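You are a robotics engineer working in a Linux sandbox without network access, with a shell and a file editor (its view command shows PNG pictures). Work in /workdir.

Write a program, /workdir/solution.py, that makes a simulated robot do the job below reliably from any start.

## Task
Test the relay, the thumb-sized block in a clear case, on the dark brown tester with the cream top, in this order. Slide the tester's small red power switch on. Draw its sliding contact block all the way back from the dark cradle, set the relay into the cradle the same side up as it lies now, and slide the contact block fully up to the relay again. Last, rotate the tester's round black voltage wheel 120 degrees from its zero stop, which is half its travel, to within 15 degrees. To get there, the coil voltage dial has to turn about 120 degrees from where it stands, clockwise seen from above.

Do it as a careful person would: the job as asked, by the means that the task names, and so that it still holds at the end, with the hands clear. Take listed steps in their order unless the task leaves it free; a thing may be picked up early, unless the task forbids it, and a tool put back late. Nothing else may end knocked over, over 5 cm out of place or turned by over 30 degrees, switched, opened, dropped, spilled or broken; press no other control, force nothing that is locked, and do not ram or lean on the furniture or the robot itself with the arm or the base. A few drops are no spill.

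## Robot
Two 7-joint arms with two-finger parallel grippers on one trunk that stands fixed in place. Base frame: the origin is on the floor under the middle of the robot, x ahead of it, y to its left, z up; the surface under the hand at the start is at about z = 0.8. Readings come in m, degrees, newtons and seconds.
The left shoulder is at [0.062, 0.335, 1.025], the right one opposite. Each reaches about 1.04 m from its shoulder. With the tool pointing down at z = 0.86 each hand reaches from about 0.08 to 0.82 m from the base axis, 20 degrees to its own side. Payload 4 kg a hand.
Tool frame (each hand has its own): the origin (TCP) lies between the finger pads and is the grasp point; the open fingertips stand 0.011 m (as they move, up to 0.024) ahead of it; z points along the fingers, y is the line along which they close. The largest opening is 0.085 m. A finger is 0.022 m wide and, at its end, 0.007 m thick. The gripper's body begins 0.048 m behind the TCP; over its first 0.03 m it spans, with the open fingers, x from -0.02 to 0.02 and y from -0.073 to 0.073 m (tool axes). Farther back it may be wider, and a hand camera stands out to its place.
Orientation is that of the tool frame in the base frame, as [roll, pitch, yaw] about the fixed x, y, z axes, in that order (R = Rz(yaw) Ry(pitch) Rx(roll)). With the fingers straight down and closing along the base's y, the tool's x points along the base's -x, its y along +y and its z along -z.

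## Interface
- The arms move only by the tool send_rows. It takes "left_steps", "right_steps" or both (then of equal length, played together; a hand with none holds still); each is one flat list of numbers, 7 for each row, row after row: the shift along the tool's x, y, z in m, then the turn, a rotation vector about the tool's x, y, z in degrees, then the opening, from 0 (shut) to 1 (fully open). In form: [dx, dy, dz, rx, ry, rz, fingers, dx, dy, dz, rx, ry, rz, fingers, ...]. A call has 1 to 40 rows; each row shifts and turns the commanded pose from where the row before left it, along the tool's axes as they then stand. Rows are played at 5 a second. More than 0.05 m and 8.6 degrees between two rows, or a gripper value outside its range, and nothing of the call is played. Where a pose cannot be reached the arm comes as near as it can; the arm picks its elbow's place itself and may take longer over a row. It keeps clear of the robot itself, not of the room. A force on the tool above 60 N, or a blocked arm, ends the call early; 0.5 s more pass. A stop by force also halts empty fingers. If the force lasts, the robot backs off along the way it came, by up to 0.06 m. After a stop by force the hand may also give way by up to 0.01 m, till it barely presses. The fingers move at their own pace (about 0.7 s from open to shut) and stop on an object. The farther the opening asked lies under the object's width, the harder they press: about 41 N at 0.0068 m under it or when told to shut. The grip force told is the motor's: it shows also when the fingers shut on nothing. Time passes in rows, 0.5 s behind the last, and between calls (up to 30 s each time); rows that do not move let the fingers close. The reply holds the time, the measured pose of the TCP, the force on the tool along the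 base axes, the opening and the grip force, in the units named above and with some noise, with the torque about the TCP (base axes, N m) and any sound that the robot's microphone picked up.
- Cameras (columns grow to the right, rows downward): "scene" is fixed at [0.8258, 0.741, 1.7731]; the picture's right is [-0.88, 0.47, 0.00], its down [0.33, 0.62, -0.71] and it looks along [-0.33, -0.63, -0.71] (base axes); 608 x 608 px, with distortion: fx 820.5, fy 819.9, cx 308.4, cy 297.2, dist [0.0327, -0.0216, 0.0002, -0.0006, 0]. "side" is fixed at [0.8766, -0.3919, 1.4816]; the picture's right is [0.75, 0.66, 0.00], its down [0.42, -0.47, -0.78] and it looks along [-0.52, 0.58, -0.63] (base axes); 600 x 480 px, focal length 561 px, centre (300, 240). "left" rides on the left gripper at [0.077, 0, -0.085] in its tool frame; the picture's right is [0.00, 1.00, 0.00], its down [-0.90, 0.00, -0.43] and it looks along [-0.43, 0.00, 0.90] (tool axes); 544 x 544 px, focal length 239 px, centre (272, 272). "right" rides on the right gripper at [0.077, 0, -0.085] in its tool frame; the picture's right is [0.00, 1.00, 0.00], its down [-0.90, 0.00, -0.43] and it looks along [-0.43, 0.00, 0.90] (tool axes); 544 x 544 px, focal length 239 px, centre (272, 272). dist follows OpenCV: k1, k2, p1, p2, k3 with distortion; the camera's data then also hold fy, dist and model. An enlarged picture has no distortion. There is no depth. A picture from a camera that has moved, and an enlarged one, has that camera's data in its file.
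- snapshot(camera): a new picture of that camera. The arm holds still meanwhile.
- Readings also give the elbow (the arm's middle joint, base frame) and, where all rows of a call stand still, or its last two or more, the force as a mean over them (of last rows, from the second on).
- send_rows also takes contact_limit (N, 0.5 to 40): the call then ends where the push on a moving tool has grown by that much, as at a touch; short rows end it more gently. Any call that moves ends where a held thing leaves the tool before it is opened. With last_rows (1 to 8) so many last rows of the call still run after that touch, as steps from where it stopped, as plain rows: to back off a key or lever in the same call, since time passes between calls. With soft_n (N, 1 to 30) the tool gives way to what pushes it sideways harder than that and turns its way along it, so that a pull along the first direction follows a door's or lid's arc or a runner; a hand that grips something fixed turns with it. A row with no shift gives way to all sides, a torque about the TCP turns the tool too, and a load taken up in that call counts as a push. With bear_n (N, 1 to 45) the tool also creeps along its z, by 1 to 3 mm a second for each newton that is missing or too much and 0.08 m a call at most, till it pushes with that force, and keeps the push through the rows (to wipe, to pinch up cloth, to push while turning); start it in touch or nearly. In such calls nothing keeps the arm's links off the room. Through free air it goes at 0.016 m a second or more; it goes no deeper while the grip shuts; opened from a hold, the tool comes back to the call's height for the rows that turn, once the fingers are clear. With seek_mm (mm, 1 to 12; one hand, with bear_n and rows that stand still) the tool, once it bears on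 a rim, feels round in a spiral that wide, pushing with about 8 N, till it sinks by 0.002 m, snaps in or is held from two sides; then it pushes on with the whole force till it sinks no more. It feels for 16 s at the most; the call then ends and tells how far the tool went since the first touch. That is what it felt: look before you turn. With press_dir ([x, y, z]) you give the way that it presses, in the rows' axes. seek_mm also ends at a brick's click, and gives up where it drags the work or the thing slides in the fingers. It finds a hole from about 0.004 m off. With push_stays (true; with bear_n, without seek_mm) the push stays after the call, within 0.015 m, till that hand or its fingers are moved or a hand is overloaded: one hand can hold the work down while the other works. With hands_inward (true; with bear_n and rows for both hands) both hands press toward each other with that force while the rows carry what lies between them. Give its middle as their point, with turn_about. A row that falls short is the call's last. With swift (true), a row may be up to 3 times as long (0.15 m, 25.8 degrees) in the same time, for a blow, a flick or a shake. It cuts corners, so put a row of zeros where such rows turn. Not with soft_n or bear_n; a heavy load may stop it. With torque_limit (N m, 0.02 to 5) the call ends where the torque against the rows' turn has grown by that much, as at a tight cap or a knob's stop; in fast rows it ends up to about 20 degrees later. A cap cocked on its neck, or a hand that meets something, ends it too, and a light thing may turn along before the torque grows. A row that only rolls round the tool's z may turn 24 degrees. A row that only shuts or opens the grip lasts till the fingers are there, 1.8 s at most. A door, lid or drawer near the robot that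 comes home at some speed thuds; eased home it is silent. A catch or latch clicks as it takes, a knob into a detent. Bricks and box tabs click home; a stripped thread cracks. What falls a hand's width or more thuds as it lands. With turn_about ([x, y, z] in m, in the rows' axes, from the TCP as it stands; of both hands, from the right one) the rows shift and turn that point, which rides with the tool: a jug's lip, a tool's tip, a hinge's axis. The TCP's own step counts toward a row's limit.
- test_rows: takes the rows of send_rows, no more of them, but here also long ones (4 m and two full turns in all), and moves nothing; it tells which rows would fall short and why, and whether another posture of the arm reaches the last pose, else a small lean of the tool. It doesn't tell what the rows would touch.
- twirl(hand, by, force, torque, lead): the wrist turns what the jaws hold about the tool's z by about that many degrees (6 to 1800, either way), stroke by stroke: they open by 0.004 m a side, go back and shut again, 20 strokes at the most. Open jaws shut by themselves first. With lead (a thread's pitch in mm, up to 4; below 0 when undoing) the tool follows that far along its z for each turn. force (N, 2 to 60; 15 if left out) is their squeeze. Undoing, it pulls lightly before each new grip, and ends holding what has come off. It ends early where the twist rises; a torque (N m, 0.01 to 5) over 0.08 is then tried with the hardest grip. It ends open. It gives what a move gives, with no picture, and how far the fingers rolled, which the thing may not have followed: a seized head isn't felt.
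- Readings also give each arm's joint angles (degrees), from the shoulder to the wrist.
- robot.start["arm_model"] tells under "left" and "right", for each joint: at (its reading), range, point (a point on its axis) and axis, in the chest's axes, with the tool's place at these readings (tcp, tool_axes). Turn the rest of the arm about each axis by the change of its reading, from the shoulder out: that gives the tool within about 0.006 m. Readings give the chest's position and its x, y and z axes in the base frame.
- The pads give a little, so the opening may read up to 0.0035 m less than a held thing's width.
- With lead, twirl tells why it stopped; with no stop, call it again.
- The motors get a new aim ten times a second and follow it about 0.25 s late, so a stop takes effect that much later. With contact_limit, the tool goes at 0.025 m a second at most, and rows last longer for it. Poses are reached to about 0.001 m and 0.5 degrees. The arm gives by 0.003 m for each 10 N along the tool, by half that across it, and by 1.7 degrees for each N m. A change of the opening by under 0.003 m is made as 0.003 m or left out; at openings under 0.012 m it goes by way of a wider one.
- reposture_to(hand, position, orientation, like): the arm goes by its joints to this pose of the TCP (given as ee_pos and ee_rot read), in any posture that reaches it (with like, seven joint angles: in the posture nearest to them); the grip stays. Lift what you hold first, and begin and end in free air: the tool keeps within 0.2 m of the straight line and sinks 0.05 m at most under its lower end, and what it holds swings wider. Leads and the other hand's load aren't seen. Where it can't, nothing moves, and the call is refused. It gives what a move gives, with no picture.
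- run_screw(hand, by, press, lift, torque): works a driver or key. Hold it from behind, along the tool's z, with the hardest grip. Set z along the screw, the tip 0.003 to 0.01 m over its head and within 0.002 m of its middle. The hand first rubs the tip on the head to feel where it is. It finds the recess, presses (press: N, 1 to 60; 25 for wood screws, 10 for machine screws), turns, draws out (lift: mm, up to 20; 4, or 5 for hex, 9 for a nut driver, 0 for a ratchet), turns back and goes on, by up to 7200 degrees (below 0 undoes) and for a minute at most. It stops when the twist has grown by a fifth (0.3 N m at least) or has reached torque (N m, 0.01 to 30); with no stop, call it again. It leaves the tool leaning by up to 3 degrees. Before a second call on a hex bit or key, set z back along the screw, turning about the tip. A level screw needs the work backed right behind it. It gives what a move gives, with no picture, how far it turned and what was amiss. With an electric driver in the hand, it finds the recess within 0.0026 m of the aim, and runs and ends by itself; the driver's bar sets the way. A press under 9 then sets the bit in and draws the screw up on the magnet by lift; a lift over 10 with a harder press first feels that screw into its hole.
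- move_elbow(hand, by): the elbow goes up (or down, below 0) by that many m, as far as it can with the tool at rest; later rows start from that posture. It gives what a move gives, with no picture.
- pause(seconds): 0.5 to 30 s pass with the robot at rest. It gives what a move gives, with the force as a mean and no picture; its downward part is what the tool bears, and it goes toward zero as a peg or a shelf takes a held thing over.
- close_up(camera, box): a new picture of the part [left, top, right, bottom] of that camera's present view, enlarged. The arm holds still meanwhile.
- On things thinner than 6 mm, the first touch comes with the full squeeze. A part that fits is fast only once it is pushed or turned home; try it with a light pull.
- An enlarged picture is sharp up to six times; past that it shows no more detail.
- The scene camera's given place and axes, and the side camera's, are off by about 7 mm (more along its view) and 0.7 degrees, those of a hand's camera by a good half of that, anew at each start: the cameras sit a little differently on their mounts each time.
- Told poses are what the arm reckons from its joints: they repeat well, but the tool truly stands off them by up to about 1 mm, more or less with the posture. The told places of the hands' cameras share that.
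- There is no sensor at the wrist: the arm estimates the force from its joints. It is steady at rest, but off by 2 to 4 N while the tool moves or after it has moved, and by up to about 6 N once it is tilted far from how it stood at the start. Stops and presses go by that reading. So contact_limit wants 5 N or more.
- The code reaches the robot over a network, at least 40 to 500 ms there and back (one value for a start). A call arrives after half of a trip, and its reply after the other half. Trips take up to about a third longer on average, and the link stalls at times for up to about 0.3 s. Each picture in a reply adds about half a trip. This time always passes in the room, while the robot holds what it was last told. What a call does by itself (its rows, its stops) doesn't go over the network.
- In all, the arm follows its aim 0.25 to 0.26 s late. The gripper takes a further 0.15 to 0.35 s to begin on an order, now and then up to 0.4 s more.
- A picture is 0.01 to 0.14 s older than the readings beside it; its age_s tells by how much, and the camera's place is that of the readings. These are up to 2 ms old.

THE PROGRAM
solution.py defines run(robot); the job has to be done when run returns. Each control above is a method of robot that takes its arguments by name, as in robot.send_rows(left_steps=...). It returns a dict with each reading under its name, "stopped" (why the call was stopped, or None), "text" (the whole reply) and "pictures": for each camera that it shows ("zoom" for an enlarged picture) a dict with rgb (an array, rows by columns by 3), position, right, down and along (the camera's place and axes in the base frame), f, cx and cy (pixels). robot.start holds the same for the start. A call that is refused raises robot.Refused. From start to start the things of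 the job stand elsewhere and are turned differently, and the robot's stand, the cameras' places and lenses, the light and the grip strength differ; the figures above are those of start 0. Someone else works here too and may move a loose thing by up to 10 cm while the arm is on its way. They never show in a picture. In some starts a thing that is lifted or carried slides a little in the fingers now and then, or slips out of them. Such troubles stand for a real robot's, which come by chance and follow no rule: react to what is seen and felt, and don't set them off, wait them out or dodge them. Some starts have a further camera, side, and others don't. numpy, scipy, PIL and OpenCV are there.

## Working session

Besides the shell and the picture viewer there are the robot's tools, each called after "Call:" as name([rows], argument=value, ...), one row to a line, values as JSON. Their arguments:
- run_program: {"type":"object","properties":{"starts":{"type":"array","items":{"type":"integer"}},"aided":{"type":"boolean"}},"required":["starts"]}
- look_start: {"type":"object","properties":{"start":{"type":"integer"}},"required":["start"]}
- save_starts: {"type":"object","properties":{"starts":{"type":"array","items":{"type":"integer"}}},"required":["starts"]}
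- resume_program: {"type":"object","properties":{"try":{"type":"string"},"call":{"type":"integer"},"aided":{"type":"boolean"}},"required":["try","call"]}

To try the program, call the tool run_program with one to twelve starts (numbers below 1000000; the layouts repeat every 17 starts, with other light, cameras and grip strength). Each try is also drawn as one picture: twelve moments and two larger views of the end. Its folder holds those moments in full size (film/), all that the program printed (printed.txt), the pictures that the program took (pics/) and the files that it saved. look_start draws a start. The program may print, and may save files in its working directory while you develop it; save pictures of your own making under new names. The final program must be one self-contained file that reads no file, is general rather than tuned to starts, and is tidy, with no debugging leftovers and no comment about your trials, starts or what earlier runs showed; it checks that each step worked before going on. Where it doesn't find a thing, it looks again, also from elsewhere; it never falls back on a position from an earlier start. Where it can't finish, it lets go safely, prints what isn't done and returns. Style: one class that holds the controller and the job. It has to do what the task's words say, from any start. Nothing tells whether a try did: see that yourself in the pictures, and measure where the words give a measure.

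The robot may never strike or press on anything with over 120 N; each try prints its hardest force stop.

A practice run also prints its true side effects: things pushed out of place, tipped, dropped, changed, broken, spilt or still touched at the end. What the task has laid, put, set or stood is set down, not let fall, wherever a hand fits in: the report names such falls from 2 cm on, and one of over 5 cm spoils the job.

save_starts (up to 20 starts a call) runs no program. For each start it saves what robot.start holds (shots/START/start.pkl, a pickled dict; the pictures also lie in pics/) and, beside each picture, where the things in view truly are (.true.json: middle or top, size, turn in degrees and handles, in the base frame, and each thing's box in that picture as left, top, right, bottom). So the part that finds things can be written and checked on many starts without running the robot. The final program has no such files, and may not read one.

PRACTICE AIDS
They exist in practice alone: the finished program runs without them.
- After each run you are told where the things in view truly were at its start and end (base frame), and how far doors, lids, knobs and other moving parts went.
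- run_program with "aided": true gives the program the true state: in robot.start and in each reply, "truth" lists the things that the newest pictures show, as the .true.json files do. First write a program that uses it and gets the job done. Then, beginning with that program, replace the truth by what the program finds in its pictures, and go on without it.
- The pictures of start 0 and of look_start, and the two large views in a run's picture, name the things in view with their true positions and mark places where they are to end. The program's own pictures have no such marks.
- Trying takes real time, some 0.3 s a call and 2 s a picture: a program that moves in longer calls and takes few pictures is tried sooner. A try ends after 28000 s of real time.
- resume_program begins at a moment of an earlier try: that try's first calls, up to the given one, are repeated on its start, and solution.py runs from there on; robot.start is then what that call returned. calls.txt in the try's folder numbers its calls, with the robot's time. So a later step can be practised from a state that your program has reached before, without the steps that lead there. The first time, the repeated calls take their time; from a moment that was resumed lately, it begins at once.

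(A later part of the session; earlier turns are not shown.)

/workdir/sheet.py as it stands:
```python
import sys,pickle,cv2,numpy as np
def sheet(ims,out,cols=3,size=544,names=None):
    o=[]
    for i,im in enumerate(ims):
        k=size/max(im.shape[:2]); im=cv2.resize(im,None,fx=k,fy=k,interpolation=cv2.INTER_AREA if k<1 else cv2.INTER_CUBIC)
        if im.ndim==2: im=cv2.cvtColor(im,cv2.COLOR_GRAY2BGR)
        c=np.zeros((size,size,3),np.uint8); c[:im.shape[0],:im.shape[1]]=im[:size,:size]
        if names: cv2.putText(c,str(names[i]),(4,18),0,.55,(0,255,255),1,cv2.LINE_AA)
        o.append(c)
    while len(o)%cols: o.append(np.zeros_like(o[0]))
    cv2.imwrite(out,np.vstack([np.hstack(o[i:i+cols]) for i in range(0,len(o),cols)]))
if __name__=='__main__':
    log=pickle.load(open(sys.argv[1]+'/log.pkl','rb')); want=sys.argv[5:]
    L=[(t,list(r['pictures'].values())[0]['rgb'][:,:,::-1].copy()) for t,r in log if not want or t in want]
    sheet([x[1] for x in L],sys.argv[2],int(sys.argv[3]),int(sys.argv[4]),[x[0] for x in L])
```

```bash
cd /workdir && cat p_head.py p_arm.py
```

```text
"""Test the relay: power on, block back, relay into the cradle, block up, dial to half travel.

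The left hand does the job. Its camera is calibrated on the tester's panel, every part is
measured in that camera's pictures, and each step is checked before the next begins.

Frames: the tester's has its origin in the middle of the panel, z up and x along the way
the contact block is drawn back. The relay's has its origin under its middle, z up and x
toward the pins. Lengths are in m and angles in degrees, unless a comment says otherwise.
"""
from collections import namedtuple

import cv2
import numpy as np
from numpy.linalg import inv, norm
from scipy.optimize import least_squares
from scipy.spatial.transform import Rotation

MM = 0.001
UP = np.array([0.0, 0.0, 1.0])

# The bench, and the middle of the part of it that the arms can reach.
BENCH_Z = 0.8
BENCH_MIDDLE = np.array([0.48, 0.0, BENCH_Z])

# The tester. Boxes are (x0, x1, y0, y1, z0, z1) in its frame.
PANEL_HEIGHT = 38 * MM
BODY = np.array([-70, 70, -80, 80]) * MM
CREAM = np.array([-54, 66, -76, 76]) * MM
DISPLAY = np.array([32, 52.3, -65, 1]) * MM
CRADLE = np.array([-35, 13, 32.5, 63.5, 3, 6]) * MM
SEAT = np.array([-11.5, 48, 3]) * MM
DIAL_TOP, DIAL_WIDTH = np.array([-16, -48, 16]) * MM, 20 * MM
DIAL_ZERO, DIAL_GOAL = 120.0, 120.0

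# A slider: its knob's box at rest, its way and travel, and the colour mix that shows the knob.
Slider = namedtuple("Slider", "name box way travel colour")
SWITCH = Slider("power switch", np.array([-40.5, -31.5, 2.8, 12.8, 1, 12]) * MM,
                np.array([0, -1, 0]), 12 * MM, (1, -1, 0))
BLOCK = Slider("contact block", np.array([33, 41, 40, 56, 24, 38.5]) * MM,
               np.array([-1, 0, 0]), 19.5 * MM, (-0.3, -0.4, -0.3))

# Around the tester: free bench in front of the cradle, and the shade of the desk lamp.
GATE = np.array([-150, 48, -38]) * MM
LAMP = np.array([-163, -214, 0]) * MM
LOW_ELBOW_Z = 1.15

# The relay, and in mm its bright case edges, the white wire under its top, and its pins.
RELAY_LENGTH, RELAY_WIDTH, RELAY_HEIGHT = 40 * MM, 26.4 * MM, 21 * MM
RELAY_GRIP = np.array([-3.5, 0, 6]) * MM
RELAY_EDGES = [[(12.5, y, z), (-19.5, y, z)] for y in (-12.5, 12.5) for z in (0.6, 20.4)] + [
    [(-19.5, -12.5, 0.6), (-19.5, 12.5, 0.6), (-19.5, 12.5, 20.4), (-19.5, -12.5, 20.4),
     (-19.5, -12.5, 0.6)]]
RELAY_WIRE = [[(-11, -10.3, 18.5), (-14, -8.3, 19), (-15.4, -3, 19), (-15, 1, 19), (-12.5, 4.5, 19),
               (-8, 6.3, 19), (-3, 6.8, 19), (2, 6.2, 19), (5.5, 4.8, 19), (7.7, 2.8, 18.5)]]
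RELAY_PINS = [[(14.5, y, 18), (20, y, 18)] for y in (-10.2, -5.6, 0.2)]
RELAY_SEEN = 0.3

# The hands. At yaw 0 the fingers point down and close along the base's y.
FULL_OPENING = 85 * MM
TIP_AHEAD = 23.6 * MM
TOOL_DOWN = np.diag([-1.0, 1.0, -1.0, 1.0])
LEAST_YAW = -60.0
LEFT_READY = np.array([0.4, 0.28, 1.1])
USUAL_JOINTS = [0.0, 10.0, -10.0, 85.0, 0.0, 85.0, 110.0]
RIGHT_PARKED = np.array([0.3, -0.42, 1.1])


def frame(position=(0, 0, 0), yaw=0.0, pitch=0.0, roll=0.0):
    """A 4 x 4 pose; with arrays for arguments, a stack of them."""
    angles = np.stack(np.broadcast_arrays(roll, pitch, yaw), -1)
    pose = np.zeros(angles.shape[:-1] + (4, 4))
    pose[..., :3, :3] = Rotation.from_euler("xyz", angles, degrees=True).as_matrix()
    pose[..., :3, 3] = position
    pose[..., 3, 3] = 1
    return pose


def nudge(values):
    """A small pose from x, y, z in mm and yaw, pitch, roll."""
    return frame(values[:3] * MM, *values[3:6])


def carry(pose, points):
    return np.asarray(points) @ pose[:3, :3].T + pose[:3, 3]


def heading(pose):
    """The yaw of a pose, read from its y axis so that a pitch doesn't change it."""
    return np.degrees(np.arctan2(-pose[0, 1], pose[1, 1]))


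def turn_of(pose):
    return np.degrees(Rotation.from_matrix(pose[:3, :3]).as_rotvec())


def wrap(angle, low=-180.0, period=360.0):
    return (angle - low) % period + low


def corners(box):
    return np.array([(x, y, z) for x in box[:2] for y in box[2:4] for z in box[4:]])


def within(box, x, y, margin=0.0):
    return (x > box[0] - margin) & (x < box[1] + margin) & (y > box[2] - margin) & (y < box[3] + margin)


def along_lines(lines, spacing):
    """Evenly spread points on polylines, and the direction of the line at each."""
    points, tangents = [], []
    for line in lines:
        for a, b in zip(np.array(line[:-1], float), np.array(line[1:], float)):
            length = norm(b - a)
            count = max(1, round(length / spacing))
            points += [a + (b - a) * (i + 0.5) / count for i in range(count)]
            tangents += [(b - a) / length] * count
    return np.array(points), np.array(tangents)


class RelayTest:
    """The controller and the job."""

    class Failed(Exception):
        """A step can't be finished."""

    def __init__(self, robot):
        self.robot = robot
        self.reading = robot.start
        hands = ("left", "right")
        self.aim = {hand: self.tool(hand) for hand in hands}
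        self.opening = {hand: FULL_OPENING for hand in hands}
        self.mount = {hand: inv(self.tool(hand)) @ self.told_pose(robot.start["pictures"][hand])
                      for hand in hands}
        self.cameras = [name for name in ("scene", "side", "left", "right") if name in robot.start["pictures"]]
        self.tester = None
        self.lamp = None
        self.relay = None
        self.held = None
        self.view = None

    # ------------------------------------------------------------------ moving the arms

    def tool(self, hand="left"):
        roll, pitch, yaw = self.reading[hand + "_ee_rot"]
        return frame(self.reading[hand + "_ee_pos"], yaw, pitch, roll)

    @property
    def place(self):
        return self.aim["left"][:3, 3].copy()

    @property
    def yaw(self):
        return wrap(heading(self.aim["left"]), LEAST_YAW)

    def nearest_yaw(self, yaw):
        """Of the two yaws that give the fingers the same line, the handier one."""
        return wrap(yaw, np.clip(self.yaw - 90, -15, 50), 180)

    def move(self, position, yaw=None, tilt=0.0, hand="left", step=0.03, rest=2, **limits):
        """Move the TCP in a straight line, fingers down. False if the move was stopped."""
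        start = self.aim[hand]
        now = wrap(heading(start), LEAST_YAW)
        turn = 0.0 if yaw is None else yaw - now
        lean = turn_of(inv(start) @ frame(yaw=now) @ TOOL_DOWN @ frame(pitch=tilt))
        shift = position - start[:3, 3]
        count = int(max(norm(shift) / step, (abs(turn) + norm(lean)) / 8)) + 1
        rows, pose = [], start
        for share in np.minimum(np.arange(1, count + rest + 1) / count, 1):
            before, pose = pose, frame(yaw=turn * share) @ start
            pose[:3, :3] = pose[:3, :3] @ Rotation.from_rotvec(np.radians(lean * share)).as_matrix()
            pose[:3, 3] = start[:3, 3] + shift * share
            row = inv(before) @ pose
            rows.append([*row[:3, 3], *turn_of(row), self.opening[hand] / FULL_OPENING])
        for first in range(0, len(rows), 40):
            steps = np.ravel(rows[first:first + 40]).tolist()
            self.reading = self.robot.send_rows(**{hand + "_steps": steps}, **limits)
            if self.reading["stopped"]:
                self.aim[hand] = self.tool(hand)
                return False
        miss = inv(pose) @ self.tool(hand)
        if norm(miss[:3, 3]) > 6 * MM or norm(turn_of(miss)) > 4:
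            self.aim[hand] = self.tool(hand)
            raise self.Failed(f"the {hand} hand doesn't reach {np.round(position, 3)}")
        # Rows are relative: lean the aim on the reading, so that no offset builds up.
        trust = 1.0 if norm(miss[:3, 3]) > 1.5 * MM else 0.3
        roll, pitch, yaw = turn_of(miss)
        self.aim[hand] = pose @ nudge(trust * np.array([*miss[:3, 3] / MM, yaw, pitch, roll]))
        return True

    def go(self, position, yaw=None, **options):
        """A move through free air, which nothing should stop."""
        if not self.move(position, yaw, **options):
            raise self.Failed("the arm was stopped: " + self.reading["stopped"])

    def rise_to(self, height):
        if self.place[2] < height - MM:
            self.move(np.array([*self.place[:2], height]), step=0.015, rest=0)

    def descend(self, position, force=8):
        """Go down gently to a place. False if something is met more than 2 mm above it."""
        return self.move(position, step=4 * MM, contact_limit=force) or self.place[2] < position[2] + 2 * MM

    def grip(self, opening):
        """Set the left hand's fingers and return the width they come to."""
        self.opening["left"] = opening
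        self.reading = self.robot.send_rows(left_steps=([0.0] * 6 + [opening / FULL_OPENING]) * 4)
        return self.reading["left_width"]

    def set_elbow(self, height):
        change = height - self.reading["left_elbow"][2]
        if abs(change) > 0.02:
            self.reading = self.robot.move_elbow(hand="left", by=float(np.clip(change, -0.3, 0.3)))

    def travel(self, position, yaw):
        """Move low over the bench, with the elbow ducked near the lamp. False if stopped."""
        start, first_yaw = self.place, self.yaw
        count = int(max(norm(position - start) / 0.06, abs(yaw - first_yaw) / 24)) + 1
        stages = [(start + (position - start) * share, first_yaw + (yaw - first_yaw) * share)
                  for share in np.arange(1, count + 1) / count]
        near = [norm((stage - self.lamp)[:2]) < 0.22 for stage, _ in stages]
        if not any(near):
            return self.move(position, yaw)
        for (stage, stage_yaw), duck in zip(stages, near):
            if duck and self.reading["left_elbow"][2] > LOW_ELBOW_Z + 0.025:
                self.set_elbow(LOW_ELBOW_Z)
            if not self.move(stage, stage_yaw):
                return False
        return True

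    def untwist_left_arm(self):
        """Bring the left arm out of a mirrored posture, whose joint limits lie in the way."""
        if np.abs(np.subtract(self.reading["left_joint angles"], USUAL_JOINTS)).max() > 90:
            self.reading = self.robot.reposture_to(hand="left", position=LEFT_READY.tolist(),
                                                   orientation=[180.0, 0.0, -135.0], like=USUAL_JOINTS)
            self.aim["left"] = self.tool()

    def park_right_arm(self):
        """Take the right arm away from the lamp and out of the left arm's way."""
        start = self.aim["right"][:3, 3]
        away = (start - self.lamp) * (1, 1, 0)
        clear = start + 0.03 * away / norm(away)
        self.go(clear, hand="right", step=0.015, rest=0)
        self.go(np.array([clear[0], min(clear[1], self.lamp[1] - 0.18), clear[2]]), hand="right", rest=0)
        self.go(RIGHT_PARKED, hand="right")
```

```bash
cd /workdir && cat p_see.py
```

```text
    # ------------------------------------------------------------------ pictures

    @staticmethod
    def told_pose(raw):
        pose = frame(raw["position"])
        axes = np.column_stack([raw["right"], raw["down"], raw["along"]])
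        pose[:3, :3] = Rotation.from_matrix(axes).as_matrix()
        return pose

    def picture(self, camera, raw):
        """A picture with its camera's pose; a hand's camera is placed by its calibrated mount."""
        if camera in self.mount:
            return dict(raw, pose=self.tool(camera) @ self.mount[camera])
        return dict(raw, pose=self.told_pose(raw))

    def snapshot(self, camera):
        return self.picture(camera, self.robot.snapshot(camera=camera)["pictures"][camera])

    def close_up(self, camera, centre, radius):
        """An enlarged picture of the ball around a point, or of the part of the view nearest to it."""
        whole = self.picture(camera, self.robot.start["pictures"][camera])
        size = np.array(whole["rgb"].shape[1::-1])
        side = int(np.clip(2 * radius * self.pixels_per_m(whole, centre), 60, size.min()))
        left, top = (int(v) for v in np.clip(self.project(whole, centre) - side / 2, 0, size - side))
        reply = self.robot.close_up(camera=camera, box=[left, top, left + side, top + side])
        return self.picture(camera, reply["pictures"]["zoom"])

    @staticmethod
    def project(pic, points):
        """The (column, row) of base-frame points; those behind the camera land far outside."""
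        local = (np.asarray(points) - pic["pose"][:3, 3]) @ pic["pose"][:3, :3]
        flat = local[..., :2] / np.maximum(local[..., 2:], 1e-4)
        if pic.get("dist") is not None:
            r2 = np.minimum((flat ** 2).sum(-1, keepdims=True), 1.0)
            flat = flat * (1 + pic["dist"][0] * r2 + pic["dist"][1] * r2 ** 2)
        return flat * (pic["f"], pic.get("fy", pic["f"])) + (pic["cx"] - 0.5, pic["cy"] - 0.5)

    @staticmethod
    def pixels_per_m(pic, point):
        return pic["f"] / max((point - pic["pose"][:3, 3]) @ pic["pose"][:3, 2], 0.05)

    @staticmethod
    def sample(image, pixels):
        """Image values at a table of (column, row) pairs; NaN outside the image."""
        pixels = np.clip(pixels, -1e4, 1e4).astype(np.float32)
        return cv2.remap(image, pixels, None, cv2.INTER_LINEAR, borderValue=np.nan)

    def channel(self, pic, colour, point, blur):
        """A mix of the log colours, which shadows only offset, blurred by a length at a point."""
        image = np.log(pic["rgb"].astype(np.float32) + 10) @ np.float32(colour)
        return cv2.GaussianBlur(image, (0, 0), max(0.5, blur * self.pixels_per_m(pic, point)))

    def plan_view(self, pic, colour, centre, radius, step):
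        """The level plane through centre as seen from above, and the place of each cell."""
        ticks = np.arange(-round(radius / step), round(radius / step) + 1) * step
        x, y = np.meshgrid(ticks, ticks)
        places = np.stack([x, y, 0 * x], -1) + centre
        image = self.channel(pic, colour, centre, step / 3)
        return self.sample(image, self.project(pic, places)), places

    # ------------------------------------------------------------------ seeing the tester

    @staticmethod
    def local_contrast(image, sigma):
        seen = np.isfinite(image).astype(np.float32)
        image = np.nan_to_num(image)
        mean = cv2.GaussianBlur(image, (0, 0), sigma) / (cv2.GaussianBlur(seen, (0, 0), sigma) + 1e-3)
        return np.tanh((image - mean) / 0.4) * seen

    def panel_pattern(self, step):
        """The light and dark of the tester's top, with x to the right and y downward."""
        x, y = np.meshgrid(*[np.arange(-round(r / step), round(r / step) + 1) * step
                             for r in BODY[[1, 3]] + 2 * MM])
        light = within(CREAM, x, y) & ~within(CRADLE[:4] - (0, 8 * MM, 0, 0), x, y, 2 * MM)
        light &= ~within(DISPLAY, x, y) | within(DISPLAY, x, y, -2 * MM)
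        light &= ~within(SWITCH.box[:4] - (0, 0, SWITCH.travel, 0), x, y, 1.5 * MM)
        light &= np.hypot(x - DIAL_TOP[0], y - DIAL_TOP[1]) > 0.6 * DIAL_WIDTH
        pattern = cv2.GaussianBlur(light.astype(np.float32), (0, 0), 0.8)
        pattern = self.local_contrast(pattern, 15 * MM / step)
        return (pattern - pattern.mean()) / norm(pattern - pattern.mean())

    def panel_guesses(self, pic, count=3):
        """Rough poses at which the picture looks most like the tester's top, best first."""
        step, centre = 3 * MM, BENCH_MIDDLE + PANEL_HEIGHT * UP
        plan, places = self.plan_view(pic, (0.4, 0.6, 0), centre, 0.5, step)
        plan = self.local_contrast(plan, 15 * MM / step)
        pattern = self.panel_pattern(step)
        middle = len(plan) // 2
        peaks = []
        for yaw in range(0, 360, 3):
            turned = cv2.warpAffine(plan, cv2.getRotationMatrix2D((middle, middle), yaw, 1), plan.shape)
            energy = cv2.boxFilter(turned ** 2, -1, pattern.shape[::-1], normalize=False)
            match = cv2.filter2D(turned, -1, pattern, borderType=cv2.BORDER_CONSTANT)
            match /= np.sqrt(energy + 0.05 * pattern.size)
            row, column = np.unravel_index(match.argmax(), match.shape)
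            peaks.append((match[row, column], frame(centre, yaw) @ frame(places[row, column] - centre)))
        guesses = []
        for _, pose in sorted(peaks, key=lambda peak: -peak[0]):
            if all(abs(wrap(heading(pose) - heading(other))) > 20 for other in guesses):
                guesses.append(pose)
        return guesses[:count]

    @staticmethod
    def panel_edges():
        """Points on the rim of the cream face, with normals toward the cream."""
        x0, x1, y0, y1 = CREAM
        rim = [(x0, y0, 0), (x1, y0, 0), (x1, y1, 0), (x0, y1, 0), (x0, y0, 0)]
        points, tangents = along_lines([rim], 4 * MM)
        return points, np.cross(UP, tangents)

    def trace_edges(self, pic, tester, reach):
        """The camera's ray to the best dark-to-cream step near each edge point; NaN for none."""
        points, normals = self.panel_edges()
        offsets = np.linspace(-reach, reach, 61)
        places = carry(tester, points[:, None] + normals[:, None] * offsets[:, None])
        green = cv2.GaussianBlur(pic["rgb"][..., 1].astype(np.float32), (0, 0), 0.8)
        profile = self.sample(green, self.project(pic, places))
        at = np.nan_to_num(np.gradient(cv2.blur(profile, (7, 1)) ** 2.2, axis=1)).argmax(1)
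        clear = (at > 3) & (at < 57) & (profile[:, -1] > 1.1 * profile[:, 0])
        rays = carry(inv(pic["pose"]), places[np.arange(len(points)), at])
        return np.where(clear[:, None], rays, np.nan)

    def edge_misfit(self, rays, camera, tester):
        """How far, in mm, each ray meets the panel from its edge; NaN where there is no ray."""
        points, normals = self.panel_edges()
        view = inv(tester) @ camera
        rays = rays @ view[:3, :3].T
        hits = view[:3, 3] - rays * (view[2, 3] / rays[:, 2:])
        return ((hits - points) * normals).sum(1) / MM

    def fit_panel(self, pic, tester, level=True):
        """Fit the panel's edges: the tester's pose, the edge rays, and the share that fits.

        A level fit only slides and turns the tester on the bench; the other frees all six axes.
        """
        free = np.eye(6)[[0, 1, 3]] if level else np.eye(6)
        for reach in (7, 4, 2.5, 2):
            rays = self.trace_edges(pic, tester, reach * MM)
            fit = least_squares(
                lambda v: np.nan_to_num(self.edge_misfit(rays, pic["pose"], tester @ nudge(v @ free))),
                np.zeros(len(free)), loss="cauchy", f_scale=reach / 7, max_nfev=30)
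            tester = tester @ nudge(fit.x @ free)
        fits = np.abs(self.edge_misfit(rays, pic["pose"], tester)) < 0.6
        return tester, np.where(fits[:, None], rays, np.nan), fits.mean()

    def slider_position(self, pic, tester, slider):
        """How far a knob has slid: where its outline stands out most. None if it doesn't."""
        middle = carry(tester, corners(slider.box).mean(0))
        image = self.channel(pic, slider.colour, middle, 0.3 * MM)
        margin = 0.8 * MM * self.pixels_per_m(pic, middle)
        shifts = np.arange(-3 * MM, slider.travel + 3 * MM, 0.1 * MM)
        contrast = []
        for shift in shifts:
            outline = self.project(pic, carry(tester, corners(slider.box) + slider.way * shift))
            hull = cv2.convexHull(np.clip(outline, -2e3, 2e3).astype(np.float32))[:, 0]
            if len(hull) < 4:
                return None
            points, tangents = along_lines([np.vstack([hull, hull[:1]])], margin / 2)
            inward = tangents[:, ::-1] * (-margin, margin)
            inside, outside = self.sample(image, np.stack([points + inward, points - inward]))
            contrast.append(np.nan_to_num(np.tanh((inside - outside) / 0.6)).mean())
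        contrast = np.array(contrast)
        if contrast.max() < 0.25:
            return None
        return shifts[contrast >= 0.95 * contrast.max()].mean()

    def dial_angle(self, pic, tester):
        """How far the dial's white pointer has turned clockwise from zero. None if unseen."""
        centre, step = carry(tester, DIAL_TOP), 0.2 * MM
        plan, places = self.plan_view(pic, (0.3, 0.4, 0.3), centre, 12 * MM, step)
        plan = cv2.GaussianBlur(np.nan_to_num(plan), (0, 0), 1)
        ridge = cv2.morphologyEx(plan, cv2.MORPH_TOPHAT, cv2.getStructuringElement(cv2.MORPH_ELLIPSE, (15, 15)))
        ridge *= norm(places - centre, axis=-1) < 0.42 * DIAL_WIDTH
        _, labels = cv2.connectedComponents(np.uint8(ridge > 0.55 * ridge.max()))
        pointer = (places - centre)[labels == labels.flat[ridge.argmax()]][:, :2]
        if ridge.max() < 0.3 or len(pointer) < 30:
            return None
        spread, axes = np.linalg.eigh(np.cov(pointer.T))
        outward = pointer.mean(0) @ axes[:, 1]
        if spread[1] < 5 * spread[0] or abs(outward) < 2 * MM:
            return None
        x, y = axes[:, 1] * outward
        return wrap(DIAL_ZERO + heading(tester) - np.degrees(np.arctan2(y, x)), -60)

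    # ------------------------------------------------------------------ seeing the relay

    def relay_blobs(self, pic, centre, radius, count=3):
        """Places where a pale, relay-sized patch stands out from the blue bench, best first."""
        step = 2 * MM
        plan, places = self.plan_view(pic, (1.2, 0, -1), centre + 0.6 * RELAY_HEIGHT * UP, radius, step)
        seen = np.isfinite(plan)
        if not seen.any():
            return []
        bench = np.percentile(plan[seen], 10)
        pale = np.where(seen, np.clip((plan - bench) / 0.5, 0.3, 1), 0.3)
        inner = cv2.GaussianBlur(pale, (0, 0), 6 * MM / step)
        angles = np.linspace(0, 2 * np.pi, 12, endpoint=False)
        ring = np.sort([np.roll(inner, (round(20 * np.sin(a)), round(20 * np.cos(a))), (0, 1))
                        for a in angles], 0)
        contrast = inner - ring[[6, 8, 10]].mean(0)
        peaks = (contrast == cv2.dilate(contrast, np.ones((21, 21)))) & (contrast > 0.1)
        return list(places[peaks][np.argsort(-contrast[peaks])][:count] - 0.6 * RELAY_HEIGHT * UP)

    def relay_match(self, pic, poses, blur):
        """For each of a stack of poses, how well the relay's bright lines show there (up to 1)."""
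        points, tangents = along_lines(RELAY_EDGES + RELAY_WIRE + RELAY_PINS, 4.0 if blur > 0.5 else 2.0)
        middle = poses[:, :3, 3].mean(0)
        image = self.channel(pic, (0.6, 0.4, 0), middle, blur * MM)
        margin = (1.0 + 1.4 * blur) * MM * self.pixels_per_m(pic, middle)
        model = np.vstack([points, points + tangents]).T * MM
        match = []
        for part in np.array_split(poses, len(poses) // 2000 + 1):
            placed = (part[:, :3, :3] @ model + part[:, :3, 3:]).transpose(0, 2, 1)
            on, ahead = np.split(self.project(pic, placed), 2, axis=1)
            across = (ahead - on)[..., ::-1] * (1, -1)
            across *= margin / (norm(across, axis=-1, keepdims=True) + 1e-6)
            line = self.sample(image, on)
            sides = [np.tanh((line - self.sample(image, on + s * across)) / 0.35) for s in (1, -1)]
            match.append(np.nan_to_num(sides[0] + sides[1]).mean(1) / 2)
        return np.concatenate(match)

    def fit_relay(self, pic, guess, spans):
        """The match and pose of the relay that fit best near a guess.

        spans gives the reach of the search along x, y, z (mm) and in yaw and pitch.
        """
        steps = np.array([1.25, 1.25, 1.25, 5.0, 5.0])
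        pivot = frame((0, 0, RELAY_HEIGHT / 2))

        def around(pose, spans, steps):
            ticks = [np.arange(-(span // step), span // step + 1) * step for span, step in zip(spans, steps)]
            grid = np.stack(np.meshgrid(*ticks), -1).reshape(-1, 5)
            return pose @ pivot @ frame(grid[:, :3] * MM, grid[:, 3], grid[:, 4]) @ inv(pivot)

        poses = around(guess, spans, steps)
        match = self.relay_match(pic, poses, 0.7)
        fits = []
        for _ in range(3):
            pose = poses[match.argmax()]
            alike = np.abs(poses[:, :3] - pose[:3]).max(1) < (0.35, 0.35, 0.35, 4 * MM)
            match = np.where(alike.all(1), -1, match)
            for shrink in (0.4, 0.15):
                near = around(pose, 2.1 * shrink * steps * (np.array(spans) > 0), shrink * steps)
                fine = self.relay_match(pic, near, 0.3)
                pose = near[fine.argmax()]
            fits.append((fine.max(), pose))
        return max(fits, key=lambda fit: fit[0])
```

```bash
cd /workdir && cat p_job.py; cat p_dev.py build.py offline.py
```

```text
    # ------------------------------------------------------------------ keeping track of the tester

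    def spot_tester(self):
        """Find the tester roughly, in any camera: its panel's pattern with the red switch in place."""
        for camera in self.cameras:
            for guess in self.panel_guesses(self.snapshot(camera)):
                pic = self.close_up(camera, guess[:3, 3], 0.12)
                tester, _, share = self.fit_panel(pic, guess)
                if share > 0.25 and self.slider_position(pic, tester, SWITCH) is not None:
                    self.tester = tester
                    return True
        return False

    def find_tester(self):
        """Look for the tester, from further places on the arm's own side if need be."""
        lookouts = [(0.3, 0.35, 1.1), (0.5, 0.3, 1.05), (0.5, 0.16, 1.02)]
        while not self.spot_tester():
            if not lookouts:
                raise self.Failed("the tester isn't to be seen")
            self.go(np.array(lookouts.pop(0)), 0.0)

    def look_at_panel(self, yaw, tilt=0.0):
        """Take the hand over the panel and a picture of all of it."""
        middle = self.tester[:3, 3]
        self.rise_to(middle[2] + 0.075)
        self.opening["left"] = FULL_OPENING
        self.go(carry(frame(middle, yaw), (0.03 + tilt * MM, 0, 0.115)), yaw, tilt=tilt, rest=3)
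        return self.close_up("left", middle, 0.115)

    def calibrate(self):
        """Fit the hand camera's mount and the tester's pose together, from views all round."""
        for _ in range(3):
            first = wrap(heading(self.tester), -15, 180)
            views = []
            for turn, tilt in ((0, 0), (0, -20), (90, 0), (180, 0)):
                pic = self.look_at_panel(wrap(first + turn, -15, 270), tilt)
                guess = min(self.panel_guesses(pic), key=lambda pose: norm(pose - self.tester))
                _, rays, share = self.fit_panel(pic, guess, level=False)
                if share > 0.5:
                    views.append((self.tool(), rays))
                    self.tester = self.fit_panel(pic, guess)[0]
            if len(views) >= 3 and self.fit_mount(views):
                return
            self.find_tester()
        raise self.Failed("the hand camera's views of the tester don't agree")

    def fit_mount(self, views):
        """Take over the mount and tester's pose that fit the views, if they fit them well."""
        doubt = np.array([5, 5, 8, 0.6, 0.6, 0.6, 50, 50, 1.5, 10])

        def poses(values):
            return self.mount["left"] @ nudge(values[:6]), self.tester @ nudge(values[6:])

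        def misfit(values):
            mount, tester = poses(values)
            return np.concatenate([self.edge_misfit(rays, tool @ mount, tester) for tool, rays in views])

        fit = least_squares(lambda v: np.append(0.5 * np.nan_to_num(misfit(v)), v / doubt), np.zeros(10))
        if np.sqrt(np.nanmean(misfit(fit.x) ** 2)) > 0.8:
            return False
        self.mount["left"], self.tester = poses(fit.x)
        return True

    def survey(self, yaw=None):
        """Look at the panel afresh and update the tester's pose, which a push can shift."""
        yaw = self.nearest_yaw(heading(self.tester) + 90) if yaw is None else yaw
        for _ in range(3):
            self.view = self.look_at_panel(yaw)
            tester, _, share = self.fit_panel(self.view, self.tester)
            if share > 0.7:
                self.tester = tester
                return
            self.find_tester()
        raise self.Failed("the tester's panel isn't to be seen clearly")

    def read(self, reader, *arguments):
        """Read a control in the last view of the panel, or else from other sides."""
        for turn in (90, 180, 0, None):
            value = reader(self.view, self.tester, *arguments)
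            if value is not None:
                return value
            if turn is not None:
                self.survey(wrap(heading(self.tester) + turn, -15, 270))
        raise self.Failed("a control of the tester isn't to be seen")

    # ------------------------------------------------------------------ working the controls

    def reach_around(self, tips, yaw, opening):
        """Lower the open fingers around a knob, their tips to a point of the tester's frame."""
        goal = carry(self.tester, tips) + TIP_AHEAD * UP
        self.opening["left"] = opening
        self.go(np.array([*goal[:2], self.tester[2, 3] + 0.075]), yaw)
        self.go(goal + 18 * MM * UP, rest=3)
        return self.descend(goal)

    def slide(self, slider, goal):
        """Push a knob to one end of its travel, between loose fingers, till a picture shows it there."""
        gap = 4 * MM
        tips = corners(slider.box).mean(0)
        tips[2] = slider.box[5] - 7.5 * MM
        thickness = np.ptp(corners(slider.box) @ slider.way)
        position = self.read(self.slider_position, slider)
        way = slider.way * (1 if goal > 0 else -1)
        for overtravel in (2 * MM, 3 * MM, 4 * MM):
            yaw = self.nearest_yaw(heading(self.tester) + 90 * abs(way[0]))
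            if self.reach_around(tips + slider.way * position, yaw, thickness + 2 * gap):
                end = carry(self.tester, tips + slider.way * goal) + TIP_AHEAD * UP
                self.move(end + self.tester[:3, :3] @ way * (gap + overtravel), step=2.5 * MM)
                self.move(end, step=2.5 * MM, rest=1)
            self.survey(yaw)
            position = self.read(self.slider_position, slider)
            if abs(position - goal) < 1.2 * MM:
                return
        raise self.Failed(f"the {slider.name} stands {abs(position - goal) / MM:.1f} mm from its end")

    def set_dial(self):
        """Turn the dial by what its pointer lacks, till a picture shows it at the goal."""
        angle = self.read(self.dial_angle)
        for _ in range(4):
            turn = np.clip(DIAL_GOAL - angle, -150, 150)
            yaw = np.clip(self.yaw, max(turn, 0), 200 + min(turn, 0))
            if self.reach_around(DIAL_TOP - 10 * MM * UP, yaw, DIAL_WIDTH + 14 * MM):
                if abs(self.grip(DIAL_WIDTH - 4 * MM) - DIAL_WIDTH) < 3.5 * MM:
                    self.move(self.place, self.yaw - turn)
                self.grip(DIAL_WIDTH + 14 * MM)
            self.survey(self.yaw)
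            angle = self.read(self.dial_angle)
            if abs(angle - DIAL_GOAL) < 5:
                return
        raise self.Failed(f"the dial stands at {angle:.0f} degrees")

    # ------------------------------------------------------------------ the relay

    def support_height(self, point):
        """The height of what lies under a point: cradle, panel or bench."""
        x, y, _ = carry(inv(self.tester), point)
        if within(CRADLE, x, y):
            return self.tester[2, 3] + CRADLE[4]
        return self.tester[2, 3] - (0 if within(BODY, x, y) else PANEL_HEIGHT)

    def relay_on_bench(self, camera, centre, radius):
        """The pose of the relay on the bench around a point, or None."""
        centre = np.array([*centre[:2], self.tester[2, 3] - PANEL_HEIGHT])
        for spot in self.relay_blobs(self.snapshot(camera), centre, radius):
            pic = self.close_up(camera, spot + RELAY_HEIGHT / 2 * UP, 0.045)
            match, pose = self.fit_relay(pic, frame(spot), (12, 12, 0, 180, 0))
            if match > RELAY_SEEN:
                return pose
        return None

    def relay_near(self, guess):
        """The pose of the relay where it lies about as guessed, by the hand's camera, or None."""
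        spot = np.array([*guess[:2, 3], self.support_height(guess[:3, 3])])
        pic = self.close_up("left", spot + RELAY_HEIGHT / 2 * UP, 0.05)
        match, pose = self.fit_relay(pic, frame(spot, heading(guess)), (12, 12, 0, 180, 0))
        return pose if match > RELAY_SEEN else None

    def search_relay(self):
        """Look for the relay with every camera, and then again with the hand elsewhere."""
        for yaw in (None, 180.0, 120.0, 60.0):
            if yaw is not None:
                self.back_to_tester()
                self.survey(yaw)
            for camera in self.cameras:
                pose = self.relay_on_bench(camera, BENCH_MIDDLE, 0.4)
                if pose is not None:
                    return pose
        raise self.Failed("the relay isn't to be seen")

    def over_tester(self, point, margin=0.0):
        return within(BODY, *carry(inv(self.tester), point)[:2], margin)

    def back_to_tester(self):
        """Bring the empty hand out from under the lamp, to where it can rise."""
        if not self.over_tester(self.place, 0.05):
            self.rise_to(self.tester[2, 3] + 0.022)
            self.travel(carry(self.tester, GATE) + 0.06 * UP, self.yaw)
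        self.rise_to(self.tester[2, 3] + 0.075)
        self.set_elbow(1.4)

    def hover(self, position, yaw):
        """Bring the open hand over a place on the bench or the tester."""
        self.opening["left"] = FULL_OPENING
        if self.over_tester(position, 0.05):
            self.back_to_tester()
            self.go(np.array([*position[:2], self.place[2]]), yaw)
            return
        if self.over_tester(self.place, 0.05):
            gate = carry(self.tester, GATE)
            self.rise_to(self.tester[2, 3] + 0.075)
            self.go(np.array([*gate[:2], self.place[2]]), yaw, rest=0)
            self.go(gate + 0.06 * UP, rest=0)
        self.rise_to(position[2] + 0.06)
        if not self.travel(position + 0.06 * UP, yaw):
            raise self.Failed("the arm met something on its way to the relay")

    def approach_relay(self):
        """Follow the relay with the hand till the hand's camera shows it right under the fingers."""
        for _ in range(8):
            if self.relay is None:
                self.relay = self.search_relay()
            self.hover(carry(self.relay, RELAY_GRIP * (1, 1, 0)), self.nearest_yaw(heading(self.relay)))
            self.relay = self.relay_near(self.relay)
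            if self.relay is None:
                self.relay = self.relay_on_bench("left", self.place, 0.2)
            if self.relay is not None:
                offset = norm((carry(self.relay, RELAY_GRIP) - self.place)[:2])
                if offset < 8 * MM and abs(wrap(heading(self.relay) - self.yaw, -90, 180)) < 8:
                    return
        raise self.Failed("the hand doesn't get over the relay")

    def holding(self):
        return abs(self.reading["left_width"] - RELAY_WIDTH + MM) < 3 * MM

    def grasp_relay(self):
        """Take the relay by the sides of its case. False if the fingers don't get it."""
        goal = carry(self.relay, RELAY_GRIP) + TIP_AHEAD * UP
        self.opening["left"] = RELAY_WIDTH + 18 * MM
        self.go(goal + 24 * MM * UP, self.yaw + wrap(heading(self.relay) - self.yaw, -90, 180), rest=4)
        if not self.descend(goal):
            return False
        self.grip(RELAY_WIDTH - 8 * MM)
        self.held = inv(self.tool()) @ self.relay
        return self.holding()

    def check_hold(self):
        """Measure how the relay sits in the fingers now. False if it doesn't show there."""
        guess = self.tool() @ self.held
        pic = self.close_up("left", carry(guess, RELAY_HEIGHT / 2 * UP), 0.045)
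        match, pose = self.fit_relay(pic, guess, (9, 1.3, 6.5, 0, 20))
        if match > RELAY_SEEN:
            self.held = inv(self.tool()) @ pose
        return match > RELAY_SEEN

    def tool_for(self, spot, yaw):
        """The place of the TCP that, at a yaw, has the held relay's lowest edge level with a spot."""
        relay = frame(yaw=yaw) @ TOOL_DOWN @ self.held
        return spot - relay[:3, 3] + abs(relay[2, 0]) * RELAY_LENGTH / 2 * UP

    def carry_relay(self):
        """Carry the relay low to just over the cradle, pins to the block. False if it is lost."""
        turn = heading(self.tester) - heading(self.tool() @ self.held)
        yaw = wrap(self.yaw + turn, -20)
        seat = carry(self.tester, SEAT)
        if not self.over_tester(self.place):
            start = carry(inv(self.tester), (self.tool() @ self.held)[:3, 3])
            lifted = start + 20 * MM * UP
            for spot in (lifted, np.minimum(lifted, (GATE[0], np.inf, np.inf)), GATE + 20 * MM * UP):
                if not self.travel(self.tool_for(carry(self.tester, spot), self.yaw), self.yaw):
                    return False
            self.set_elbow(1.4)
            if not (self.holding() and self.move(self.place, yaw) and self.check_hold()):
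                return False
        over = self.tool_for(seat + 7 * MM * UP, yaw)
        self.rise_to(over[2])
        return self.holding() and self.move(over, yaw, rest=3) and self.check_hold()

    def set_down(self, spot):
        """Lower the held relay onto a spot till it touches, and let go."""
        goal = self.tool_for(spot, self.yaw)
        if self.move(np.array([*goal[:2], max(self.place[2] - 0.03, goal[2] + 6 * MM)]), step=0.01):
            self.move(goal - 4 * MM * UP, step=1.5 * MM, contact_limit=6)

    def release(self):
        """Open the fingers, with the relay set down first if they hold it."""
        if self.held is not None:
            spot = (self.tool() @ self.held)[:3, 3]
            if self.holding() and spot[2] > self.support_height(spot) + 2 * MM:
                self.set_down(np.array([*spot[:2], self.support_height(spot)]))
            self.relay, self.held = self.tool() @ self.held, None
        self.grip(max(self.opening["left"], RELAY_WIDTH + 10 * MM))

    def relay_is_seated(self):
        """Whether the hand's camera shows the relay flat in the cradle, pins to the block."""
        self.relay = self.relay_near(self.tester @ frame(SEAT))
        if self.relay is None:
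            return False
        x, y, _ = carry(inv(self.tester), self.relay[:3, 3]) - SEAT
        return -4.5 * MM < x < 8 * MM and abs(y) < 3 * MM and abs(wrap(heading(self.relay) - heading(self.tester))) < 8

    def seat_relay(self):
        for _ in range(7):
            self.approach_relay()
            arrived = self.grasp_relay() and self.carry_relay()
            if arrived:
                self.set_down(carry(self.tester, SEAT))
            self.release()
            if arrived:
                self.survey()
                if self.relay_is_seated():
                    return
        raise self.Failed("the relay doesn't come to lie in the cradle")

    # ------------------------------------------------------------------ the job

    def prepare(self):
        self.find_tester()
        self.lamp = carry(self.tester, LAMP)
        self.park_right_arm()
        self.untwist_left_arm()
        self.calibrate()
        self.survey(self.yaw)

    def check_all(self):
        """Make sure in the last view that the earlier steps still hold."""
        for slider in (SWITCH, BLOCK):
            if abs(self.read(self.slider_position, slider) - slider.travel) > 2 * MM:
                raise self.Failed(f"the {slider.name} hasn't stayed at its end")
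        if not self.relay_is_seated():
            raise self.Failed("the relay hasn't stayed in the cradle")

    def withdraw(self):
        """Let go of whatever the fingers hold and take the hand clear."""
        try:
            if self.lamp is not None:
                self.release()
                self.back_to_tester()
                self.rise_to(self.tester[2, 3] + 0.15)
        except (self.Failed, self.robot.Refused) as trouble:
            print("The hand couldn't be taken clear:", trouble)

    def run(self):
        steps = [("finding the tester", self.prepare),
                 ("switching it on", lambda: self.slide(SWITCH, SWITCH.travel)),
                 ("drawing the block back", lambda: self.slide(BLOCK, 0.0)),
                 ("setting the relay into the cradle", self.seat_relay),
                 ("sliding the block up", lambda: self.slide(BLOCK, BLOCK.travel)),
                 ("turning the dial", self.set_dial),
                 ("the last check", self.check_all)]
        try:
            while steps:
                steps[0][1]()
                steps.pop(0)
            print("The relay is in the tester, the power is on and the dial is set.")
        except (self.Failed, self.robot.Refused) as trouble:
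            print(f"Stopped: {trouble}. Not done: {', '.join(name for name, _ in steps)}.")
        self.withdraw()


def run(robot):
    RelayTest(robot).run()


import pickle, time, functools
np.set_printoptions(precision=4, suppress=True, linewidth=220)
class Dev(RelayTest):
    log = []
    truth = {}
    def note(self, rep):
        t = rep.get("truth")
        if t is not None:
            if isinstance(t, dict): t = t.get("things", t)
            self.truth = {x["name"]: x for x in t}
    def picture(self, camera, raw):
        p = RelayTest.picture(self, camera, raw)
        if raw is not self.robot.start["pictures"][camera]:
            q = dict(p); q["rgb"] = cv2.imencode(".png", p["rgb"])[1]; p["n"] = len(self.log)
            self.log.append(dict(cam=camera, pic=q, truth=self.truth, tool=self.tool(), tester=self.tester, held=self.held, relay=self.relay, mount=self.mount["left"], width=self.reading["left_width"], where=list(STACK)))
        return p
STACK = []
OUT = open('trace.txt', 'w')
def show(v):
    if isinstance(v, np.ndarray) and v.shape == (4, 4):
        return "[%.1f %.1f %.1f y%.1f p%.1f]" % (*v[:3, 3] * 1000, heading(v), -np.degrees(np.arcsin(v[2, 0])))
    if isinstance(v, np.ndarray): return str(v) if v.size < 8 else "."
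    if isinstance(v, dict): return "pic%s" % v.get("n")
    if isinstance(v, Slider): return v.name
    if isinstance(v, (tuple, list)): return "(" + ", ".join(show(x) for x in v) + ")"
    if isinstance(v, float): return "%.4g" % v
    return str(v)
def traced(name):
    f = getattr(RelayTest, name)
    @functools.wraps(f)
    def g(self, *a, **k):
        STACK.append(name); t = time.process_time()
        try: r = f(self, *a, **k)
        finally: STACK.pop()
        l = self.reading; x = ""
        if name in ("move", "grip", "set_elbow", "untwist_left_arm"):
            h = k.get("hand", "left")
            x = " | t%.0f %s F%s w%.4f g%.0f el%s q%s %s" % (l["clock"], show(self.tool(h)), l[h + "_contact_force"], l[h + "_width"], l[h + "_gripper_force"], np.round(l[h + "_elbow"], 2), np.round(l[h + "_joint angles"]).astype(int), (l["stopped"] or "")[:200])
        if name in ("fit_relay", "slider_position", "dial_angle") and self.truth:
            T = self.truth; c = T.get("clear relay", {})
            x = " | TRUE " + str((c.get("centre"), c.get("yaw", -90) + 90, c.get("tilt")) if name == "fit_relay" else T.get("coil voltage dial" if name == "dial_angle" else "contact block" if a[2] is BLOCK else "relay tester power switch", {}).get("now"))
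        if name == "fit_mount":
            x = " | " + show(self.tester) + " mount " + str(self.mount["left"][:3, 3] * 1000); a = ()
        if name == "check_hold": x = " | held " + show(inv(TOOL_DOWN) @ self.held)
        print(" " * len(STACK) + name, show(a), {i: show(j) for i, j in k.items()} or "", "->", show(r), x, "cpu%.1f" % (time.process_time() - t) if name.startswith("fit") else "", file=OUT, flush=True)
        return r
    setattr(Dev, name, g)
for _n in TRACE:
    traced(_n)
class Spy:
    def __init__(self, robot): self._r = robot; self.dev = None
    def __getattr__(self, n):
        v = getattr(self._r, n)
        if n in ("snapshot", "close_up"):
            def f(**k):
                rep = v(**k); self.dev.note(rep); return rep
            return f
        return v
def run(robot):
    spy = Spy(robot); d = spy.dev = Dev(spy)
    try: d.run()
    finally: pickle.dump(d.log, open("log.pkl", "wb"))
import sys
s=''.join(open(f).read() for f in ['p_head.py','p_arm.py','p_see.py','p_job.py'])
open('final.py','w').write(s)
if 'final' not in sys.argv:
    s+='\nTRACE="untwist_left_arm move grip set_elbow fit_panel fit_mount slider_position dial_angle fit_relay check_hold relay_blobs grasp_relay carry_relay relay_is_seated slide set_dial survey search_relay approach_relay release".split()\n'+open('p_dev.py').read()
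open('solution.py','w').write(s)
import numpy as np,pickle,os,time,types,glob,sys
exec(''.join(open(f).read() for f in ['p_head.py','p_arm.py','p_see.py','p_job.py']))
from tools_truth import truth
from sheet import sheet
np.set_printoptions(precision=3,suppress=True,linewidth=200)
J=RelayTest.__new__(RelayTest); J.mount={}
starts=sorted(map(int,os.listdir('shots')))
def load(s): return pickle.load(open(f'shots/{s}/start.pkl','rb'))
def true_tester(s):
    c=truth(s)['relay cradle']; return frame([c['top'][0],c['top'][1],.838],c['yaw']+90)@frame([.012,-.048,0])
def runlog(r):
    L=pickle.load(open((r if str(r).startswith('runs') else glob.glob(f'runs/*_start{r}')and sorted(glob.glob(f'runs/*_start{r}/log.pkl'))[-1][:-8])+'/log.pkl','rb'))
    for e in L: e['pic']['rgb']=cv2.imdecode(e['pic']['rgb'],1)
    return L
def allruns(first=6): return [p[:-8] for p in sorted(glob.glob('runs/*/log.pkl')) if int(p[5:8])>=first]
def overlay(pic,pose,k=1.0,gamma=1.0):
    im=cv2.resize(pic['rgb'][:,:,::-1].copy(),None,fx=k,fy=k,interpolation=cv2.INTER_CUBIC); im=(255*(im/255)**gamma).astype(np.uint8)
    if pose is not None:
        pts,_=along_lines(RELAY_EDGES+RELAY_WIRE+RELAY_PINS,1.5)
        for q in J.project(pic,carry(pose,pts*MM)): cv2.circle(im,tuple(int(v) for v in np.clip((q+.5)*k,-999,9999)),1,(0,255,0),-1)
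    return im
if __name__=='__main__':
    L=runlog(sys.argv[1]); ids=[int(i) for i in sys.argv[4:]] or range(len(L))
    sheet([L[i]['pic']['rgb'][:,:,::-1].copy() for i in ids],'v/s.png',int(sys.argv[2]),int(sys.argv[3]),[f"{i} {L[i]['cam']} {'/'.join(L[i]['where'][-1:])}" for i in ids])
```

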